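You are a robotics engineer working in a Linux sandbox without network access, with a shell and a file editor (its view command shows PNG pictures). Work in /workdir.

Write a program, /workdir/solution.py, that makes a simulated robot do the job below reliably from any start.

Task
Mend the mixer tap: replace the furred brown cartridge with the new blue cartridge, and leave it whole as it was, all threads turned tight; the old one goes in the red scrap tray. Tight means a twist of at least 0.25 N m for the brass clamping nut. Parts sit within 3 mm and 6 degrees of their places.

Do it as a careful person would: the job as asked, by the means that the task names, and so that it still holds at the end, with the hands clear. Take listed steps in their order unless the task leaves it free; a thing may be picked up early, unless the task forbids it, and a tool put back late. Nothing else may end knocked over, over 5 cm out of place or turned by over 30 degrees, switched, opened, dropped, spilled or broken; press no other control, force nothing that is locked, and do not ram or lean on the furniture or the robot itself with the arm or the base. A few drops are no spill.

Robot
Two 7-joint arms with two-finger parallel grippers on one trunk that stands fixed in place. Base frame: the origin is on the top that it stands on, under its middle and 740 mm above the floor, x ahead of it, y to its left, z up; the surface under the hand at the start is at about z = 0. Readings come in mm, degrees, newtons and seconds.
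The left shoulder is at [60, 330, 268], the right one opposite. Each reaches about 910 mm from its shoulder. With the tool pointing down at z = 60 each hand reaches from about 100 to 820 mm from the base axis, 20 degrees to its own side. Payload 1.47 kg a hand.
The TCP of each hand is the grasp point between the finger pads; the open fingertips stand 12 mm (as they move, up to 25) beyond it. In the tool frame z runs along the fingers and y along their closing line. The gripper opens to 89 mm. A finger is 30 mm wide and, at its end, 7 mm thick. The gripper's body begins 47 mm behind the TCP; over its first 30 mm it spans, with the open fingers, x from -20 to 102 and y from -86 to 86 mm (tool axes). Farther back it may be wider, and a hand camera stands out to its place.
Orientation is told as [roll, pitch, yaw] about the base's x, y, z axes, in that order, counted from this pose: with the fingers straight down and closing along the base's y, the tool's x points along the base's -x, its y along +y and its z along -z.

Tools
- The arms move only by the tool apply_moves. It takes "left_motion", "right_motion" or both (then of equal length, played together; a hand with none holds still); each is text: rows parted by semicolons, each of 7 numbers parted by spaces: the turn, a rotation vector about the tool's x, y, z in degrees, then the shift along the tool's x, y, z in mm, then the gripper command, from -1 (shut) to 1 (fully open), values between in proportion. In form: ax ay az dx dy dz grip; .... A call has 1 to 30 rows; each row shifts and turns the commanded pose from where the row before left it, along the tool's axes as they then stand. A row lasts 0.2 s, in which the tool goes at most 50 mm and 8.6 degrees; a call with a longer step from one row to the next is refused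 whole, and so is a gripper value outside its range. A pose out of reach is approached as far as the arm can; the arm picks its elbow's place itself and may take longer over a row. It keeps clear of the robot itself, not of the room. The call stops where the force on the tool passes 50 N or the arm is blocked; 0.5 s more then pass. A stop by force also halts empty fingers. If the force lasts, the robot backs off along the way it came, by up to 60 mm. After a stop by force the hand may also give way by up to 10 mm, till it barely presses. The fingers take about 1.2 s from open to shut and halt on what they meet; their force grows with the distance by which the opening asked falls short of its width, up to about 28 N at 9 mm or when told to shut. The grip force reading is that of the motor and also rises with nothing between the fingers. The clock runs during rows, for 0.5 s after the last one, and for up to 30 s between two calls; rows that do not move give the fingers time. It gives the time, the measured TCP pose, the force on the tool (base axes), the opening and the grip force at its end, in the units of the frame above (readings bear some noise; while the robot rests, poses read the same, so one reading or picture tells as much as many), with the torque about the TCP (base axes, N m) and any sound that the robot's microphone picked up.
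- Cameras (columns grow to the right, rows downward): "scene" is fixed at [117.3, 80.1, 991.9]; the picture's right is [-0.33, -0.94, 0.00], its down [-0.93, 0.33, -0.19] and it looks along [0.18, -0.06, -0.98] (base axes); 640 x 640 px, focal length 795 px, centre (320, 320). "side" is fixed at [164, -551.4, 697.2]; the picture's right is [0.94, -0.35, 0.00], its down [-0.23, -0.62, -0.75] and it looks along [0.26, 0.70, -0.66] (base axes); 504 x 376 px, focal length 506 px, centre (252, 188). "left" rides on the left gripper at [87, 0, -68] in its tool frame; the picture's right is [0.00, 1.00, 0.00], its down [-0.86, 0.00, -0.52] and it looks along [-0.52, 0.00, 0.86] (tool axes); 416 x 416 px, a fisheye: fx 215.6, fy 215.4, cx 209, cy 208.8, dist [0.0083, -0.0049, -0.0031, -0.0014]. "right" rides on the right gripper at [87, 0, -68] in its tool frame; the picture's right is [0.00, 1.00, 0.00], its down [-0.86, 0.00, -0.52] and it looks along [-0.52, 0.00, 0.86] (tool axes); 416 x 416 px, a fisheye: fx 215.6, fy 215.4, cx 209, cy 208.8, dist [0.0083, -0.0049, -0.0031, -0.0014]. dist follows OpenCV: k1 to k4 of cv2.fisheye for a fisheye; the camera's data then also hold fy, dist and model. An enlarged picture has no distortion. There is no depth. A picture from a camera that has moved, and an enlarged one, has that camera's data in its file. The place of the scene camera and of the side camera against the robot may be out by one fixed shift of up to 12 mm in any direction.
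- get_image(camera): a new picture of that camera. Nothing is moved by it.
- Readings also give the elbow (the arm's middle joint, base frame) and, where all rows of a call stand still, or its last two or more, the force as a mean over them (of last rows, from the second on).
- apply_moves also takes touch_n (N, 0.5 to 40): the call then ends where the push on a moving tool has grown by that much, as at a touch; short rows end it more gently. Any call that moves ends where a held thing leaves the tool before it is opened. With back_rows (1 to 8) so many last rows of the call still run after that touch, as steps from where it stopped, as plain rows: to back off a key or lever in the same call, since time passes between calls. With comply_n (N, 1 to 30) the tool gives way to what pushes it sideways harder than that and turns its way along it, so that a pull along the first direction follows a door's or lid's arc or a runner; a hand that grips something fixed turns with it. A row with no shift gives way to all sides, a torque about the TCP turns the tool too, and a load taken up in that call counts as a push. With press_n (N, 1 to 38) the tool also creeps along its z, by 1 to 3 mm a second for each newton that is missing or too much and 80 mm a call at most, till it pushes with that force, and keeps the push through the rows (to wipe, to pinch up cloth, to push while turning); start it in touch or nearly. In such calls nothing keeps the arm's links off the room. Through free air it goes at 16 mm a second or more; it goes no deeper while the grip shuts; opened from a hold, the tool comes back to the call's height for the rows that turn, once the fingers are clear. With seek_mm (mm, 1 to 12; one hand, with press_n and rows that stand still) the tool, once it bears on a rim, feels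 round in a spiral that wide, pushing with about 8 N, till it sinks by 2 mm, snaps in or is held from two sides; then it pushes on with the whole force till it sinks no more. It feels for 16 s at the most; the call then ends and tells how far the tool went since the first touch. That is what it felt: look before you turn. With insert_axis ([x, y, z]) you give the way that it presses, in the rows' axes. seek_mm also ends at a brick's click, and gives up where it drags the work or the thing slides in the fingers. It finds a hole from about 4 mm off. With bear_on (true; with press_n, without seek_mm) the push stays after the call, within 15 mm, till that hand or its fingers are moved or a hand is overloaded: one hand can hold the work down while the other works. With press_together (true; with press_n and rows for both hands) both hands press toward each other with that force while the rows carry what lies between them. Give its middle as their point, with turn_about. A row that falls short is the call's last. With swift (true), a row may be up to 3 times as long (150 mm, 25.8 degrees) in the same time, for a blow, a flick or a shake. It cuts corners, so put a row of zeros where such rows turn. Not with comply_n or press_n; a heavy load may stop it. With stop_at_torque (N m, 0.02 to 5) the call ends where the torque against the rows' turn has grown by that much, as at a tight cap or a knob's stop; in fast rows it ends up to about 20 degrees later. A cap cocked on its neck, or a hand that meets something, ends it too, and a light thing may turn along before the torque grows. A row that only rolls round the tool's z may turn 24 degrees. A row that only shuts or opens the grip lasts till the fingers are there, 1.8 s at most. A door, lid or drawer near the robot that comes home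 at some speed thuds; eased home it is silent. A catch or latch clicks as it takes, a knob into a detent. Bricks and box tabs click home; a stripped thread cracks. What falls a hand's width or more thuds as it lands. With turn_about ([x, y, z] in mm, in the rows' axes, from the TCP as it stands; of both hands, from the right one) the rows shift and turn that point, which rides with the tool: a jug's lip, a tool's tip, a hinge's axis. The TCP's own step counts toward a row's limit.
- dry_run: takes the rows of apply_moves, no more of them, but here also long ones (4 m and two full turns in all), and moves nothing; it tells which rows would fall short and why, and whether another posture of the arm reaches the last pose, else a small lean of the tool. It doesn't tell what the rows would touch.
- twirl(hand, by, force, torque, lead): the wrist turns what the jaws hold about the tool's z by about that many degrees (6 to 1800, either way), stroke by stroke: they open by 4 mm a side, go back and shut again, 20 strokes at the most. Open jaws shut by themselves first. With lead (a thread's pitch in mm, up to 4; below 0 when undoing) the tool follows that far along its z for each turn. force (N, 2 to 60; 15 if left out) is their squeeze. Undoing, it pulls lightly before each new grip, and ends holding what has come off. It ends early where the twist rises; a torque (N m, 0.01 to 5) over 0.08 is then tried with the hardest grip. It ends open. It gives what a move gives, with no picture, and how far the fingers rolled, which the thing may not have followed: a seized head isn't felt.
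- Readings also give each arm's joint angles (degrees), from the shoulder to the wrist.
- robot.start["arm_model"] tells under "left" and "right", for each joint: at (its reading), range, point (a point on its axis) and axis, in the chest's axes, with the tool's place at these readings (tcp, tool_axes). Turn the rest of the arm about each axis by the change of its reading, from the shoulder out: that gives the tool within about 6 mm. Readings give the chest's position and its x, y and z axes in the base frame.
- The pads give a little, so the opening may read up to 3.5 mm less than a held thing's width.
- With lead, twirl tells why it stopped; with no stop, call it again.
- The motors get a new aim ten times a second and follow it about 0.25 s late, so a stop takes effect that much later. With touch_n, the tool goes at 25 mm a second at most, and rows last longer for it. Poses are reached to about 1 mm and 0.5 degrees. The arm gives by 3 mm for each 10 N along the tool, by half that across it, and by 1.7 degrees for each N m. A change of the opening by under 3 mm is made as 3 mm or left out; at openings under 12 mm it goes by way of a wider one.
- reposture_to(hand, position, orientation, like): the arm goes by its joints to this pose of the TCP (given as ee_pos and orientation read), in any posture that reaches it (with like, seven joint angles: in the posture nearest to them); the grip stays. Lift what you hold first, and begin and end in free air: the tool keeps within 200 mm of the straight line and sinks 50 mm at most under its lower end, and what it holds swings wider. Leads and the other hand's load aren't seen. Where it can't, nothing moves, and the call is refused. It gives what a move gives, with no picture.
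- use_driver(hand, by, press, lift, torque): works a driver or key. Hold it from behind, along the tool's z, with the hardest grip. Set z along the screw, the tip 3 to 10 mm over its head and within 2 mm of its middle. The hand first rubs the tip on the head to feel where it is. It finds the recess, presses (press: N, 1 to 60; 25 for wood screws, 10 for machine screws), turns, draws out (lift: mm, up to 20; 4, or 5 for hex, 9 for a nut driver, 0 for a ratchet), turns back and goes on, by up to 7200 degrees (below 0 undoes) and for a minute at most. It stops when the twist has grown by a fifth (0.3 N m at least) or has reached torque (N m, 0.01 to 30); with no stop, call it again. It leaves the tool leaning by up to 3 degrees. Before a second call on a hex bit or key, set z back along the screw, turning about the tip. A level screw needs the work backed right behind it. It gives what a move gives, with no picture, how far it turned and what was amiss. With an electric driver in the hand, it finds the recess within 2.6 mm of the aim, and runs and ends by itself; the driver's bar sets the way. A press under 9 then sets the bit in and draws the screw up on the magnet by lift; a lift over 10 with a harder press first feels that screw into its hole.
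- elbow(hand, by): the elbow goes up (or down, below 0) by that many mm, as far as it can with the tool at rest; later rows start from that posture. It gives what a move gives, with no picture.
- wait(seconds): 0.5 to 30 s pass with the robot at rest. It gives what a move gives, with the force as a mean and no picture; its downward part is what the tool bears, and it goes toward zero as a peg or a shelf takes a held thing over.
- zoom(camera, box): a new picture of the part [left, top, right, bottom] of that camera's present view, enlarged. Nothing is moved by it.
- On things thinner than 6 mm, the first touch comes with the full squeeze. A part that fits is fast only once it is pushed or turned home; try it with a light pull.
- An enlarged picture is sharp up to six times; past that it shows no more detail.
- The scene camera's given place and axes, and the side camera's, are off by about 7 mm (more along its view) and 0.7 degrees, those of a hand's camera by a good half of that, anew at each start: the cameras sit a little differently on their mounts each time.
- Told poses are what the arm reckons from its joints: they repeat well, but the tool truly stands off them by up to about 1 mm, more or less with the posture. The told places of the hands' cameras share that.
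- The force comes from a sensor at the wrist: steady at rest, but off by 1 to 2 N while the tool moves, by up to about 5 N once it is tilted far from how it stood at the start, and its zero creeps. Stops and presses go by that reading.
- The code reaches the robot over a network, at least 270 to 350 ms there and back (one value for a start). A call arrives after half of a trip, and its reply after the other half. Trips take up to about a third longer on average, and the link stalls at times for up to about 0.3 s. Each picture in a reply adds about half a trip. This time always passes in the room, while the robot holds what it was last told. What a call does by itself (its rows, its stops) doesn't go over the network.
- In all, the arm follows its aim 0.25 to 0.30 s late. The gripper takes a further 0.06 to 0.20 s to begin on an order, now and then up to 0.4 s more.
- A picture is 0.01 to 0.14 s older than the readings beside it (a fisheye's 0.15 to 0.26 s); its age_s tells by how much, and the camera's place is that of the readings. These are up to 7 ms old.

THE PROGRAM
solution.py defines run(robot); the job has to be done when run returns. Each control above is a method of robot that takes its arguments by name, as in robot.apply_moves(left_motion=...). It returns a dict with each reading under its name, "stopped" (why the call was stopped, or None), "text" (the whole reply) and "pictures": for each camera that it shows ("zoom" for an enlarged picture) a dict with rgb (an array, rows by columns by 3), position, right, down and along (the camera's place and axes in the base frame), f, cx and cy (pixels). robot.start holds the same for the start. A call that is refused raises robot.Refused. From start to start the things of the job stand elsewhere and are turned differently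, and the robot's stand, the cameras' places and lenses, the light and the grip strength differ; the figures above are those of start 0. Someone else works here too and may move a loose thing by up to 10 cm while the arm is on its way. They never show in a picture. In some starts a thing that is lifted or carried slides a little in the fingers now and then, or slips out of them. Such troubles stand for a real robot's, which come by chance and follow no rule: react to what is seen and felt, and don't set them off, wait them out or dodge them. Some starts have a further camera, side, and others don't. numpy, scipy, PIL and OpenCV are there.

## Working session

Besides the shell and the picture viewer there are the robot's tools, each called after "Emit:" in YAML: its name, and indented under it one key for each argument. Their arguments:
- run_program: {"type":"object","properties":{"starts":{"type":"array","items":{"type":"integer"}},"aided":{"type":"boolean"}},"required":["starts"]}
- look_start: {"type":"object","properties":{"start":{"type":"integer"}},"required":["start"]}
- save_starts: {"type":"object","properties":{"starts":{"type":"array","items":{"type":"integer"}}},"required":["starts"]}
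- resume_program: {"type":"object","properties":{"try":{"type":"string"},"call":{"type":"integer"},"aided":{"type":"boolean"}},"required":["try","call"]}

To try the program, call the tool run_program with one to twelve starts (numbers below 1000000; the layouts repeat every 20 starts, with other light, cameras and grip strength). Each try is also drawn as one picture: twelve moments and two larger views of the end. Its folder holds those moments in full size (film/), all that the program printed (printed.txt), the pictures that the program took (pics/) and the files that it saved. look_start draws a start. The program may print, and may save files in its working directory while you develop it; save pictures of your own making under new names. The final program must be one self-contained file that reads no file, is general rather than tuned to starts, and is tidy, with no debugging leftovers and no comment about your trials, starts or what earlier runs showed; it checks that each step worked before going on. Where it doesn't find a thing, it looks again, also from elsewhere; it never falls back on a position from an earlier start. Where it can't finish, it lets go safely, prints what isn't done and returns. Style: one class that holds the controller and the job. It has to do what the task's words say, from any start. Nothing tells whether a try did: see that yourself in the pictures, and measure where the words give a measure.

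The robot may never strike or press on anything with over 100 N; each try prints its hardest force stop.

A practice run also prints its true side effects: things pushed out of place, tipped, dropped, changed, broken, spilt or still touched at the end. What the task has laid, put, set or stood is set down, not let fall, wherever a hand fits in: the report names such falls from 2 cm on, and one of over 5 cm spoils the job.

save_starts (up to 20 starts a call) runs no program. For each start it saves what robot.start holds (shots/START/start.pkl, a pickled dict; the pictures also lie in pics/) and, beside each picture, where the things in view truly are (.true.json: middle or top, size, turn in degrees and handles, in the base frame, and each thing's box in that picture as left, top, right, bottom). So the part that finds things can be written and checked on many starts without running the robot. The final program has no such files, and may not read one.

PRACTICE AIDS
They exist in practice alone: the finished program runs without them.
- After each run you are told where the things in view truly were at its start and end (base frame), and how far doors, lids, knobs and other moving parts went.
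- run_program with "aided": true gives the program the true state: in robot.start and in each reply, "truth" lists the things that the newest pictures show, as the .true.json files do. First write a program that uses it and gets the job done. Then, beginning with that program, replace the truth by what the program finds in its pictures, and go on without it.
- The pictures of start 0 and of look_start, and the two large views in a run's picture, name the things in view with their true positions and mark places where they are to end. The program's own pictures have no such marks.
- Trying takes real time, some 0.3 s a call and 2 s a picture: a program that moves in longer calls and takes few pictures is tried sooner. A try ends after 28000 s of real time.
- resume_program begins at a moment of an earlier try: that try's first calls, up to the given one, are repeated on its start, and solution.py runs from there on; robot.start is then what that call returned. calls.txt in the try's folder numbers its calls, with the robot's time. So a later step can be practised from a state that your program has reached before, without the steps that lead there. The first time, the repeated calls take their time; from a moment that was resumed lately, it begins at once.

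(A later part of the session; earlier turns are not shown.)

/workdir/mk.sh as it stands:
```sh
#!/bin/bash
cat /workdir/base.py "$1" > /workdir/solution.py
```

Emit:
run_program:
  starts: [29,20,22,23,37,39,40,41,42,43,44,45]
  aided: true

```text
start 29: the program ran to its end; ended at 50 s after 28 calls; force stops 0; side effects: none; picture: runs/022_start29/film.png
truly, at the start (base frame, mm): new blue cartridge middle [202.0, -35.0, 49.0], turned 48.0 degrees; yellow limit ring middle [305.0, 135.0, 129.0], turned -90.0 degrees; chrome dome cover middle [305.0, 135.0, 102.0], turned -90.0 degrees; chrome tap lever middle [276.0, 135.0, 152.0], turned -90.0 degrees; black lever cap middle [305.0, 135.0, 169.0], turned -90.0 degrees; red scrap tray top [330.0, -127.0, 14.0], turned -90.0 degrees; red scrap tray middle [330.0, -127.0, 25.0], turned -90.0 degrees; tap body middle [281.0, 135.0, 52.0], turned -90.0 degrees; orange towel middle [342.0, -319.0, 23.0], its own corners [[318.0, -363.0, 3.0], [451.0, -435.0, 11.0], [455.0, -369.0, 25.0], [205.0, -308.0, 3.0]], 26% lying open; tap leaflet middle [597.0, 104.0, 133.0], turned -91.0 degrees; tap service board middle [340.0, 135.0, 5.0], turned -90.0 degrees
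truly, at the end (base frame, mm): new blue cartridge middle [202.0, -35.0, 49.0], turned 48.0 degrees; yellow limit ring middle [305.0, 135.0, 129.0], turned -90.0 degrees; chrome dome cover middle [305.0, 135.0, 102.0], turned -90.0 degrees; chrome tap lever middle [276.0, 135.0, 152.0], turned -90.0 degrees; black lever cap middle [305.0, 135.0, 169.0], turned -90.0 degrees; red scrap tray top [330.0, -127.0, 14.0], turned -90.0 degrees; tap body middle [281.0, 135.0, 52.0], turned -90.0 degrees; tap service board middle [340.0, 135.0, 5.0], turned -90.0 degrees; tap leaflet middle [597.0, 104.0, 133.0], turned -91.0 degrees; red scrap tray middle [330.0, -127.0, 25.0], turned -90.0 degrees; orange towel middle [342.0, -319.0, 23.0], its own corners [[318.0, -363.0, 3.0], [451.0, -435.0, 11.0], [455.0, -369.0, 25.0], [205.0, -308.0, 3.0]], 26% lying open

start 20: the program ran to its end; ended at 48 s after 28 calls; force stops 0; side effects: none; picture: runs/022_start20/film.png
truly, at the start (base frame, mm): new blue cartridge middle [232.0, -4.0, 49.0], turned 58.0 degrees; yellow limit ring middle [305.0, 135.0, 129.0], turned -90.0 degrees; chrome dome cover middle [305.0, 135.0, 102.0], turned -90.0 degrees; chrome tap lever middle [276.0, 135.0, 152.0], turned -90.0 degrees; black lever cap middle [305.0, 135.0, 169.0], turned -90.0 degrees; red scrap tray top [231.0, -95.0, 14.0], turned 168.0 degrees; tap body middle [281.0, 135.0, 52.0], turned -90.0 degrees; tap service board middle [340.0, 135.0, 5.0], turned -90.0 degrees; tap leaflet middle [605.0, 80.0, 133.0], turned -87.0 degrees; red scrap tray middle [231.0, -95.0, 25.0], turned 168.0 degrees; orange towel middle [342.0, -319.0, 23.0], its own corners [[318.0, -363.0, 3.0], [451.0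, -435.0, 11.0], [455.0, -369.0, 25.0], [205.0, -308.0, 3.0]], 26% lying open; teal work t-shirt middle [361.0, 594.0, 46.0], its own corners (two of the hem, then the upper outer ends) [[404.0, 692.0, 2.0], [385.0, 660.0, 1.0], [321.0, 691.0, 31.0], [335.0, 690.0, 4.0]], the middle of its top edge [339.0, 535.0, 79.0], 12% lying open
truly, at the end (base frame, mm): new blue cartridge middle [232.0, -4.0, 49.0], turned 58.0 degrees; yellow limit ring middle [305.0, 135.0, 129.0], turned -90.0 degrees; chrome dome cover middle [305.0, 135.0, 102.0], turned -90.0 degrees; chrome tap lever middle [276.0, 135.0, 152.0], turned -90.0 degrees; black lever cap middle [305.0, 135.0, 169.0], turned -90.0 degrees; red scrap tray top [231.0, -95.0, 14.0], turned 168.0 degrees; tap body middle [281.0, 135.0, 52.0], turned -90.0 degrees; tap service board middle [340.0, 135.0, 5.0], turned -90.0 degrees; red scrap tray middle [231.0, -95.0, 25.0], turned 168.0 degrees; tap leaflet middle [605.0, 80.0, 133.0], turned -87.0 degrees; orange towel middle [342.0, -319.0, 23.0], its own corners [[318.0, -363.0, 3.0], [451.0, -435.0, 11.0], [455.0, -369.0, 25.0], [205.0, -308.0, 3.0]], 26% lying open

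start 22: the program ran to its end; ended at 52 s after 28 calls; force stops 0; side effects: none; picture: runs/022_start22/film.png
truly, at the start (base frame, mm): new blue cartridge middle [308.0, 26.0, 49.0], turned 30.0 degrees; yellow limit ring middle [305.0, 185.0, 129.0], turned -90.0 degrees; chrome dome cover middle [305.0, 185.0, 102.0], turned -90.0 degrees; chrome tap lever middle [276.0, 185.0, 152.0], turned -90.0 degrees; black lever cap middle [305.0, 185.0, 169.0], turned -90.0 degrees; red scrap tray top [181.0, -19.0, 12.0], turned -62.0 degrees; tap leaflet middle [598.0, 186.0, 133.0], turned -90.0 degrees; tap body middle [281.0, 185.0, 52.0], turned -90.0 degrees; tap service board middle [340.0, 185.0, 5.0], turned -90.0 degrees; teal work t-shirt middle [361.0, 644.0, 46.0], its own corners (two of the hem, then the upper outer ends) [[404.0, 742.0, 2.0], [385.0, 710.0, 1.0], [321.0, 740.0, 31.0], [336.0, 740.0, 4.0]], the middle of its top edge [339.0, 585.0, 79.0], 12% lying open; red scrap tray middle [179.0, -19.0, 23.0], turned -62.0 degrees; orange towel middle [342.0, -270.0, 23.0], its own corners [[318.0, -314.0, 3.0], [451.0, -385.0, 11.0], [455.0, -319.0, 25.0], [205.0, -258.0, 3.0]], 26% lying open
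truly, at the end (base frame, mm): new blue cartridge middle [308.0, 26.0, 49.0], turned 30.0 degrees; yellow limit ring middle [305.0, 185.0, 129.0], turned -90.0 degrees; chrome dome cover middle [305.0, 185.0, 102.0], turned -90.0 degrees; chrome tap lever middle [276.0, 185.0, 152.0], turned -90.0 degrees; black lever cap middle [305.0, 185.0, 169.0], turned -90.0 degrees; red scrap tray top [181.0, -19.0, 12.0], turned -62.0 degrees; tap body middle [281.0, 185.0, 52.0], turned -90.0 degrees; tap service board middle [340.0, 185.0, 5.0], turned -90.0 degrees; red scrap tray middle [179.0, -19.0, 23.0], turned -62.0 degrees; tap leaflet middle [598.0, 186.0, 133.0], turned -90.0 degrees; orange towel middle [342.0, -270.0, 23.0], its own corners [[318.0, -314.0, 3.0], [451.0, -385.0, 11.0], [455.0, -319.0, 25.0], [205.0, -258.0, 3.0]], 26% lying open

start 23: the program ran to its end; ended at 50 s after 28 calls; force stops 0; side effects: none; picture: runs/022_start23/film.png
truly, at the start (base frame, mm): new blue cartridge middle [245.0, -106.0, 49.0], turned 60.0 degrees; yellow limit ring middle [255.0, 85.0, 129.0], turned -90.0 degrees; chrome dome cover middle [255.0, 85.0, 102.0], turned -90.0 degrees; chrome tap lever middle [226.0, 85.0, 152.0], turned -90.0 degrees; black lever cap middle [255.0, 85.0, 169.0], turned -90.0 degrees; red scrap tray top [121.0, -68.0, 11.0], turned 75.0 degrees; tap leaflet middle [549.0, 64.0, 133.0], turned -92.0 degrees; tap body middle [231.0, 85.0, 52.0], turned -90.0 degrees; orange towel middle [292.0, -369.0, 23.0], its own corners [[268.0, -413.0, 3.0], [401.0, -485.0, 11.0], [405.0, -419.0, 25.0], [155.0, -358.0, 3.0]], 26% lying open; tap service board middle [290.0, 85.0, 5.0], turned -90.0 degrees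; red scrap tray middle [119.0, -68.0, 22.0], turned 75.0 degrees; teal work t-shirt middle [311.0, 544.0, 46.0], its own corners (two of the hem, then the upper outer ends) [[354.0, 642.0, 2.0], [335.0, 610.0, 1.0], [271.0, 641.0, 31.0], [285.0, 640.0, 4.0]], the middle of its top edge [289.0, 485.0, 79.0], 12% lying open
truly, at the end (base frame, mm): new blue cartridge middle [245.0, -106.0, 49.0], turned 60.0 degrees; yellow limit ring middle [255.0, 85.0, 129.0], turned -90.0 degrees; chrome dome cover middle [255.0, 85.0, 102.0], turned -90.0 degrees; chrome tap lever middle [226.0, 85.0, 152.0], turned -90.0 degrees; black lever cap middle [255.0, 85.0, 169.0], turned -90.0 degrees; red scrap tray top [121.0, -68.0, 11.0], turned 75.0 degrees; tap body middle [231.0, 85.0, 52.0], turned -90.0 degrees; tap service board middle [290.0, 85.0, 5.0], turned -90.0 degrees; red scrap tray middle [119.0, -68.0, 22.0], turned 75.0 degrees; tap leaflet middle [549.0, 64.0, 133.0], turned -92.0 degrees; orange towel middle [292.0, -369.0, 23.0], its own corners [[268.0, -413.0, 3.0], [401.0, -485.0, 11.0], [405.0, -419.0, 25.0], [155.0, -358.0, 3.0]], 26% lying open

start 37: the program ran to its end; ended at 47 s after 28 calls; force stops 0; side effects: none; picture: runs/022_start37/film.png
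truly, at the start (base frame, mm): new blue cartridge middle [269.0, -32.0, 49.0], turned -108.0 degrees; yellow limit ring middle [255.0, 85.0, 129.0], turned -90.0 degrees; chrome dome cover middle [255.0, 85.0, 102.0], turned -90.0 degrees; chrome tap lever middle [226.0, 85.0, 152.0], turned -90.0 degrees; black lever cap middle [255.0, 85.0, 169.0], turned -90.0 degrees; red scrap tray top [128.0, -73.0, 11.0], turned -100.0 degrees; tap leaflet middle [557.0, 58.0, 133.0], turned -89.0 degrees; tap body middle [231.0, 85.0, 52.0], turned -90.0 degrees; tap service board middle [290.0, 85.0, 5.0], turned -90.0 degrees; red scrap tray middle [127.0, -73.0, 22.0], turned -100.0 degrees; orange towel middle [292.0, -369.0, 23.0], its own corners [[268.0, -413.0, 3.0], [401.0, -485.0, 11.0], [405.0, -419.0, 25.0], [155.0, -358.0, 3.0]], 26% lying open; teal work t-shirt middle [311.0, 544.0, 46.0], its own corners (two of the hem, then the upper outer ends) [[354.0, 642.0, 2.0], [335.0, 610.0, 1.0], [271.0, 641.0, 31.0], [285.0, 640.0, 4.0]], the middle of its top edge [289.0, 485.0, 79.0], 12% lying open
truly, at the end (base frame, mm): new blue cartridge middle [269.0, -32.0, 49.0], turned -108.0 degrees; yellow limit ring middle [255.0, 85.0, 129.0], turned -90.0 degrees; chrome dome cover middle [255.0, 85.0, 102.0], turned -90.0 degrees; chrome tap lever middle [226.0, 85.0, 152.0], turned -90.0 degrees; black lever cap middle [255.0, 85.0, 169.0], turned -90.0 degrees; red scrap tray top [128.0, -73.0, 11.0], turned -100.0 degrees; tap body middle [231.0, 85.0, 52.0], turned -90.0 degrees; tap service board middle [290.0, 85.0, 5.0], turned -90.0 degrees; red scrap tray middle [127.0, -73.0, 22.0], turned -100.0 degrees; tap leaflet middle [557.0, 58.0, 133.0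], turned -89.0 degrees; orange towel middle [292.0, -369.0, 23.0], its own corners [[268.0, -413.0, 3.0], [401.0, -485.0, 11.0], [405.0, -419.0, 25.0], [155.0, -358.0, 3.0]], 26% lying open

start 39: the program ran to its end; ended at 48 s after 28 calls; force stops 0; side effects: none; picture: runs/022_start39/film.png
truly, at the start (base frame, mm): new blue cartridge middle [132.0, 31.0, 16.0], turned 90.0 degrees; yellow limit ring middle [305.0, 135.0, 129.0], turned -90.0 degrees; chrome dome cover middle [305.0, 135.0, 102.0], turned -90.0 degrees; chrome tap lever middle [276.0, 135.0, 152.0], turned -90.0 degrees; black lever cap middle [305.0, 135.0, 169.0], turned -90.0 degrees; red scrap tray top [326.0, -91.0, 14.0], turned -105.0 degrees; red scrap tray middle [326.0, -91.0, 25.0], turned -105.0 degrees; tap body middle [281.0, 135.0, 52.0], turned -90.0 degrees; tap leaflet middle [608.0, 218.0, 133.0], turned -93.0 degrees; tap service board middle [340.0, 135.0, 5.0], turned -90.0 degrees; teal work t-shirt middle [361.0, 594.0, 46.0], its own corners (two of the hem, then the upper outer ends) [[404.0, 692.0, 2.0], [385.0, 660.0, 1.0], [321.0, 690.0, 31.0], [336.0, 690.0, 4.0]], the middle of its top edge [339.0, 535.0, 79.0], 12% lying open; orange towel middle [342.0, -320.0, 23.0], its own corners [[318.0, -364.0, 3.0], [451.0, -435.0, 11.0], [455.0, -369.0, 25.0], [205.0, -308.0, 3.0]], 26% lying open
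truly, at the end (base frame, mm): new blue cartridge middle [132.0, 31.0, 16.0], turned 90.0 degrees; yellow limit ring middle [305.0, 135.0, 129.0], turned -90.0 degrees; chrome dome cover middle [305.0, 135.0, 102.0], turned -90.0 degrees; chrome tap lever middle [276.0, 135.0, 152.0], turned -90.0 degrees; black lever cap middle [305.0, 135.0, 169.0], turned -90.0 degrees; red scrap tray top [326.0, -91.0, 14.0], turned -105.0 degrees; tap body middle [281.0, 135.0, 52.0], turned -90.0 degrees; tap service board middle [340.0, 135.0, 5.0], turned -90.0 degrees; red scrap tray middle [326.0, -91.0, 25.0], turned -105.0 degrees; tap leaflet middle [608.0, 218.0, 133.0], turned -93.0 degrees; orange towel middle [342.0, -320.0, 23.0], its own corners [[318.0, -364.0, 3.0], [451.0, -435.0, 11.0], [455.0, -369.0, 25.0], [205.0, -308.0, 3.0]], 26% lying open

start 40: the program ran to its end; ended at 48 s after 28 calls; force stops 0; side effects: none; picture: runs/022_start40/film.png
truly, at the start (base frame, mm): new blue cartridge middle [232.0, -4.0, 49.0], turned 58.0 degrees; yellow limit ring middle [305.0, 135.0, 129.0], turned -90.0 degrees; chrome dome cover middle [305.0, 135.0, 102.0], turned -90.0 degrees; chrome tap lever middle [276.0, 135.0, 152.0], turned -90.0 degrees; black lever cap middle [305.0, 135.0, 169.0], turned -90.0 degrees; red scrap tray top [231.0, -95.0, 14.0], turned 168.0 degrees; tap leaflet middle [605.0, 80.0, 133.0], turned -87.0 degrees; tap body middle [281.0, 135.0, 52.0], turned -90.0 degrees; red scrap tray middle [231.0, -95.0, 25.0], turned 168.0 degrees; tap service board middle [340.0, 135.0, 5.0], turned -90.0 degrees; orange towel middle [342.0, -319.0, 23.0], its own corners [[318.0, -363.0, 3.0], [451.0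, -435.0, 11.0], [455.0, -369.0, 25.0], [205.0, -308.0, 3.0]], 26% lying open
truly, at the end (base frame, mm): new blue cartridge middle [232.0, -4.0, 49.0], turned 58.0 degrees; yellow limit ring middle [305.0, 135.0, 129.0], turned -90.0 degrees; chrome dome cover middle [305.0, 135.0, 102.0], turned -90.0 degrees; chrome tap lever middle [276.0, 135.0, 152.0], turned -90.0 degrees; black lever cap middle [305.0, 135.0, 169.0], turned -90.0 degrees; red scrap tray top [231.0, -95.0, 14.0], turned 168.0 degrees; tap body middle [281.0, 135.0, 52.0], turned -90.0 degrees; tap service board middle [340.0, 135.0, 5.0], turned -90.0 degrees; red scrap tray middle [231.0, -95.0, 25.0], turned 168.0 degrees; tap leaflet middle [605.0, 80.0, 133.0], turned -87.0 degrees; orange towel middle [342.0, -319.0, 23.0], its own corners [[318.0, -363.0, 3.0], [451.0, -435.0, 11.0], [455.0, -369.0, 25.0], [205.0, -308.0, 3.0]], 26% lying open

start 41: the program ran to its end; ended at 49 s after 28 calls; force stops 0; side effects: none; picture: runs/022_start41/film.png
truly, at the start (base frame, mm): new blue cartridge middle [317.0, 5.0, 49.0], turned -132.0 degrees; yellow limit ring middle [305.0, 135.0, 129.0], turned -90.0 degrees; chrome dome cover middle [305.0, 135.0, 102.0], turned -90.0 degrees; chrome tap lever middle [276.0, 135.0, 152.0], turned -90.0 degrees; black lever cap middle [305.0, 135.0, 169.0], turned -90.0 degrees; red scrap tray top [330.0, -127.0, 14.0], turned -90.0 degrees; tap body middle [281.0, 135.0, 52.0], turned -90.0 degrees; tap leaflet middle [615.0, 181.0, 133.0], turned -90.0 degrees; tap service board middle [340.0, 135.0, 5.0], turned -90.0 degrees; red scrap tray middle [330.0, -127.0, 25.0], turned -90.0 degrees; teal work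 t-shirt middle [361.0, 594.0, 46.0], its own corners (two of the hem, then the upper outer ends) [[404.0, 692.0, 2.0], [385.0, 660.0, 1.0], [321.0, 690.0, 31.0], [336.0, 690.0, 4.0]], the middle of its top edge [339.0, 535.0, 79.0], 12% lying open
truly, at the end (base frame, mm): new blue cartridge middle [317.0, 5.0, 49.0], turned -132.0 degrees; yellow limit ring middle [305.0, 135.0, 129.0], turned -90.0 degrees; chrome dome cover middle [305.0, 135.0, 102.0], turned -90.0 degrees; chrome tap lever middle [276.0, 135.0, 152.0], turned -90.0 degrees; black lever cap middle [305.0, 135.0, 169.0], turned -90.0 degrees; red scrap tray top [330.0, -127.0, 14.0], turned -90.0 degrees; tap body middle [281.0, 135.0, 52.0], turned -90.0 degrees; tap service board middle [340.0, 135.0, 5.0], turned -90.0 degrees; red scrap tray middle [330.0, -127.0, 25.0], turned -90.0 degrees; tap leaflet middle [615.0, 181.0, 133.0], turned -90.0 degrees; orange towel middle [342.0, -320.0, 23.0], its own corners [[318.0, -364.0, 3.0], [451.0, -435.0, 11.0], [455.0, -369.0, 25.0], [205.0, -308.0, 3.0]], 26% lying open

start 42: the program ran to its end; ended at 48 s after 28 calls; force stops 0; side effects: none; picture: runs/022_start42/film.png
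truly, at the start (base frame, mm): new blue cartridge middle [308.0, 26.0, 49.0], turned 30.0 degrees; yellow limit ring middle [305.0, 185.0, 129.0], turned -90.0 degrees; chrome dome cover middle [305.0, 185.0, 102.0], turned -90.0 degrees; chrome tap lever middle [276.0, 185.0, 152.0], turned -90.0 degrees; black lever cap middle [305.0, 185.0, 169.0], turned -90.0 degrees; red scrap tray top [181.0, -19.0, 12.0], turned -62.0 degrees; tap body middle [281.0, 185.0, 52.0], turned -90.0 degrees; tap leaflet middle [598.0, 186.0, 133.0], turned -90.0 degrees; tap service board middle [340.0, 185.0, 5.0], turned -90.0 degrees
truly, at the end (base frame, mm): new blue cartridge middle [308.0, 26.0, 49.0], turned 30.0 degrees; yellow limit ring middle [305.0, 185.0, 129.0], turned -90.0 degrees; chrome dome cover middle [305.0, 185.0, 102.0], turned -90.0 degrees; chrome tap lever middle [276.0, 185.0, 152.0], turned -90.0 degrees; black lever cap middle [305.0, 185.0, 169.0], turned -90.0 degrees; red scrap tray top [181.0, -19.0, 12.0], turned -62.0 degrees; tap body middle [281.0, 185.0, 52.0], turned -90.0 degrees; tap service board middle [340.0, 185.0, 5.0], turned -90.0 degrees; red scrap tray middle [179.0, -19.0, 23.0], turned -62.0 degrees; tap leaflet middle [598.0, 186.0, 133.0], turned -90.0 degrees; orange towel middle [342.0, -270.0, 23.0], its own corners [[318.0, -314.0, 3.0], [451.0, -385.0, 11.0], [455.0, -319.0, 25.0], [205.0, -258.0, 3.0]], 26% lying open

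start 43: the program ran to its end; ended at 48 s after 28 calls; force stops 0; side effects: none; picture: runs/022_start43/film.png
truly, at the start (base frame, mm): new blue cartridge middle [245.0, -106.0, 49.0], turned 60.0 degrees; yellow limit ring middle [255.0, 85.0, 129.0], turned -90.0 degrees; chrome dome cover middle [255.0, 85.0, 102.0], turned -90.0 degrees; chrome tap lever middle [226.0, 85.0, 152.0], turned -90.0 degrees; black lever cap middle [255.0, 85.0, 169.0], turned -90.0 degrees; red scrap tray top [121.0, -68.0, 11.0], turned 75.0 degrees; tap leaflet middle [549.0, 64.0, 133.0], turned -92.0 degrees; tap body middle [231.0, 85.0, 52.0], turned -90.0 degrees; tap service board middle [290.0, 85.0, 5.0], turned -90.0 degrees
truly, at the end (base frame, mm): new blue cartridge middle [245.0, -106.0, 49.0], turned 60.0 degrees; yellow limit ring middle [255.0, 85.0, 129.0], turned -90.0 degrees; chrome dome cover middle [255.0, 85.0, 102.0], turned -90.0 degrees; chrome tap lever middle [226.0, 85.0, 152.0], turned -90.0 degrees; black lever cap middle [255.0, 85.0, 169.0], turned -90.0 degrees; red scrap tray top [121.0, -68.0, 11.0], turned 75.0 degrees; tap body middle [231.0, 85.0, 52.0], turned -90.0 degrees; tap service board middle [290.0, 85.0, 5.0], turned -90.0 degrees; red scrap tray middle [119.0, -68.0, 22.0], turned 75.0 degrees; tap leaflet middle [549.0, 64.0, 133.0], turned -92.0 degrees; orange towel middle [292.0, -370.0, 23.0], its own corners [[268.0, -414.0, 3.0], [401.0, -485.0, 11.0], [405.0, -419.0, 25.0], [155.0, -358.0, 3.0]], 26% lying open

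start 44: the program ran to its end; ended at 73 s after 43 calls; force stops 0; side effects: none; picture: runs/022_start44/film.png
truly, at the start (base frame, mm): new blue cartridge middle [182.0, 6.0, 39.0], turned -13.0 degrees; yellow limit ring middle [305.0, 135.0, 129.0], turned -90.0 degrees; chrome dome cover middle [305.0, 135.0, 102.0], turned -90.0 degrees; chrome tap lever middle [276.0, 135.0, 152.0], turned -90.0 degrees; black lever cap middle [305.0, 135.0, 169.0], turned -90.0 degrees; red scrap tray top [312.0, -99.0, 14.0], turned 180.0 degrees; red scrap tray middle [312.0, -99.0, 25.0], turned 180.0 degrees; tap body middle [281.0, 135.0, 52.0], turned -90.0 degrees; tap service board middle [340.0, 135.0, 5.0], turned -90.0 degrees; tap leaflet middle [609.0, 151.0, 133.0], turned -92.0 degrees; orange towel middle [342.0, -320.0, 23.0], its own corners [[318.0, -364.0, 3.0], [451.0, -435.0, 11.0], [455.0, -369.0, 25.0], [205.0, -308.0, 3.0]], 26% lying open; teal work t-shirt middle [361.0, 594.0, 46.0], its own corners (two of the hem, then the upper outer ends) [[404.0, 692.0, 2.0], [385.0, 660.0, 1.0], [321.0, 690.0, 31.0], [336.0, 690.0, 4.0]], the middle of its top edge [339.0, 535.0, 79.0], 12% lying open
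truly, at the end (base frame, mm): new blue cartridge middle [182.0, 6.0, 39.0], turned -13.0 degrees; yellow limit ring middle [305.0, 135.0, 129.0], turned -90.0 degrees; chrome dome cover middle [305.0, 135.0, 102.0], turned -90.0 degrees; chrome tap lever middle [276.0, 135.0, 152.0], turned -90.0 degrees; black lever cap middle [305.0, 135.0, 169.0], turned -90.0 degrees; red scrap tray top [312.0, -99.0, 14.0], turned 180.0 degrees; tap body middle [281.0, 135.0, 52.0], turned -90.0 degrees; tap service board middle [340.0, 135.0, 5.0], turned -90.0 degrees; red scrap tray middle [312.0, -99.0, 25.0], turned 180.0 degrees; tap leaflet middle [609.0, 151.0, 133.0], turned -92.0 degrees; orange towel middle [342.0, -320.0, 23.0], its own corners [[318.0, -364.0, 3.0], [451.0, -435.0, 11.0], [455.0, -369.0, 25.0], [205.0, -308.0, 3.0]], 26% lying open

start 45: the program ran to its end; ended at 52 s after 28 calls; force stops 0; side effects: none; picture: runs/022_start45/film.png
truly, at the start (base frame, mm): new blue cartridge middle [328.0, 78.0, 49.0], turned 58.0 degrees; yellow limit ring middle [305.0, 185.0, 129.0], turned -90.0 degrees; chrome dome cover middle [305.0, 185.0, 102.0], turned -90.0 degrees; chrome tap lever middle [276.0, 185.0, 152.0], turned -90.0 degrees; black lever cap middle [305.0, 185.0, 169.0], turned -90.0 degrees; red scrap tray top [191.0, -11.0, 13.0], turned 166.0 degrees; teal work t-shirt middle [361.0, 644.0, 46.0], its own corners (two of the hem, then the upper outer ends) [[404.0, 742.0, 2.0], [385.0, 710.0, 1.0], [321.0, 741.0, 31.0], [335.0, 740.0, 4.0]], the middle of its top edge [339.0, 585.0, 79.0], 12% lying open; tap body middle [281.0, 185.0, 52.0], turned -90.0 degrees; tap service board middle [340.0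, 185.0, 5.0], turned -90.0 degrees; tap leaflet middle [612.0, 169.0, 133.0], turned -90.0 degrees; red scrap tray middle [190.0, -11.0, 24.0], turned 166.0 degrees
truly, at the end (base frame, mm): new blue cartridge middle [328.0, 78.0, 49.0], turned 58.0 degrees; yellow limit ring middle [305.0, 185.0, 129.0], turned -90.0 degrees; chrome dome cover middle [305.0, 185.0, 102.0], turned -90.0 degrees; chrome tap lever middle [276.0, 185.0, 152.0], turned -90.0 degrees; black lever cap middle [305.0, 185.0, 169.0], turned -90.0 degrees; red scrap tray top [191.0, -11.0, 13.0], turned 166.0 degrees; tap body middle [281.0, 185.0, 52.0], turned -90.0 degrees; tap service board middle [340.0, 185.0, 5.0], turned -90.0 degrees; red scrap tray middle [190.0, -11.0, 24.0], turned 166.0 degrees; tap leaflet middle [612.0, 169.0, 133.0], turned -90.0 degrees; orange towel middle [342.0, -269.0, 23.0], its own corners [[318.0, -313.0, 3.0], [451.0, -385.0, 11.0], [455.0, -319.0, 25.0], [205.0, -258.0, 3.0]], 26% lying open
```

```bash
cd /workdir; ls runs | tail -15; for d in runs/022_start*; do echo "--- $d"; grep -E '==|!!' $d/log.txt | cut -c1-260; done
```

```text
021_start37
021_start38
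021_start39
022_start20
022_start22
022_start23
022_start29
022_start37
022_start39
022_start40
022_start41
022_start42
022_start43
022_start44
022_start45
--- runs/022_start20
  20    == CAL [-2.0, -0.58, -4.3, 0.09, 0.23, -0.71, 304.38, 134.83, -0.17, 302.66, 134.79, 1.61] [[-0.4  0.8  0.1  0.3 -0.8  0.4  0.4 -0.5  0.7 -0.9]
--- runs/022_start22
  20    == CAL [-2.0, -0.29, 0.51, -0.21, -0.13, 0.27, 304.54, 185.74, 0.05, 302.48, 185.79, 0.69] [[ 0.4 -0.6 -0.7 -0.5  0.2 -1.   0.2  0.4  0.   4.6]
--- runs/022_start23
  20    == CAL [1.12, 0.11, -1.83, 0.17, 0.4, -0.01, 254.58, 85.93, 0.06, 252.72, 86.54, 1.31] [[ 0.1  0.8  0.1 -0.8  0.3  0.9 -0.2 -0.1 -0.5 -0.4]
--- runs/022_start29
  20    == CAL [-0.31, -0.04, 2.55, 0.27, -0.05, 0.4, 304.96, 134.03, 0.43, 303.05, 133.72, 1.6] [[-0.6 -0.5  1.5  0.3 -0.7 -1.5  0.4  0.3 -0.2  0.9]
--- runs/022_start37
  20    == CAL [-3.46, -3.36, -1.16, -0.09, -0.5, 0.01, 254.84, 86.27, -0.68, 253.48, 86.78, 0.99] [[ 0.3  0.6  0.1 -1.2 -0.2  0.4  0.3 -0.3 -0.7  0.4]
--- runs/022_start39
  20    == CAL [-0.21, 0.03, 0.9, -0.23, 0.11, 0.25, 305.07, 134.63, 0.14, 303.34, 134.54, 1.2] [[ 0.3  0.1  0.9 -0.8 -1.  -1.1  0.1  0.4 -0.2  1.1]
--- runs/022_start40
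  20    == CAL [-0.03, -0.48, 0.88, -0.23, 0.01, -0.63, 304.71, 134.88, 0.45, 302.8, 134.84, 0.75] [[-0.  -0.8  0.  -0.8  0.7 -0.3 -0.3  0.2 -0.2  2.7]
--- runs/022_start41
  20    == CAL [-1.45, 0.72, 2.57, -0.16, 0.22, -0.31, 305.75, 135.1, 0.14, 303.98, 134.91, 0.52] [[ 0.8 -0.2 -0.3 -1.  -0.3 -0.2  0.9 -0.2 -0.9  3.6]
--- runs/022_start42
  20    == CAL [-1.82, 3.66, -4.52, 0.67, -0.39, -0.02, 304.96, 185.52, 0.47, 303.33, 185.9, 1.27] [[ 0.   1.6  0.7 -0.5 -0.4  0.  -0.2 -0.4  0.  -0.6]
--- runs/022_start43
  20    == CAL [-3.8, 1.23, 3.85, 0.43, -0.2, -0.01, 254.84, 84.87, 0.57, 253.08, 84.97, 2.24] [[ 0.8  0.3  1.1 -0.  -0.8 -1.2  0.1 -0.1 -1.2  0.9]
--- runs/022_start44
  20    == CAL [-2.87, 0.16, 7.23, 0.73, 0.06, 0.5, 304.69, 134.91, 1.11, 303.88, 133.62, 1.19] [[ -0.2  -0.2   0.6   1.   -0.    0.2   0.2   0.1  -1.4  -0.4]
  35    == CAL [-2.86, -0.92, 9.28, 0.55, -0.01, -0.48, 304.41, 135.11, -0.42, 302.77, 135.21, 0.43] [[ 0.4 -0.  -0.2 -1.3  0.2 -0.1  0.3 -0.2 -0.6  3.7]
--- runs/022_start45
  20    == CAL [1.49, -1.35, 5.35, 0.23, -0.05, -0.51, 304.64, 184.94, -0.1, 302.52, 185.01, 1.04] [[ 0.3 -1.  -1.  -0.3  0.5 -1.  -0.2  0.4  0.9  5.5]
```

```bash
cd /workdir/src; wc -l *.py; cat mk.sh; cat m_cal.py
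```

```text
   571 a_geometry.py
   795 b_class.py
  1366 core.py
    19 dd.py
   110 dev_wrap.py
     6 ed.py
     6 m_cal.py
    63 m_test1.py
    21 o1.py
     7 o2.py
    17 o3.py
     5 o4.py
    10 o5.py
    14 o6.py
     7 o7.py
    19 o8.py
    16 o9.py
  3052 total
#!/bin/sh
cd /workdir/src; cat a_geometry.py b_class.py > core.py
if [ "$1" = final ]; then cp core.py ../solution.py; else cat core.py dev_wrap.py $1 > ../solution.py; fi
python -c "import ast;ast.parse(open('/workdir/solution.py').read())"

def MAIN(job):
    job.clear_right_arm(); job.get_ready(); job.spot_tap(); job.calibrate()
    pickle.dump(job.robot.cal, open('cal.pkl', 'wb'))
    for turn in (0, 90, 180, 270):
        job.travel(job.tap_stance(turn)); job.measure_tap()
```

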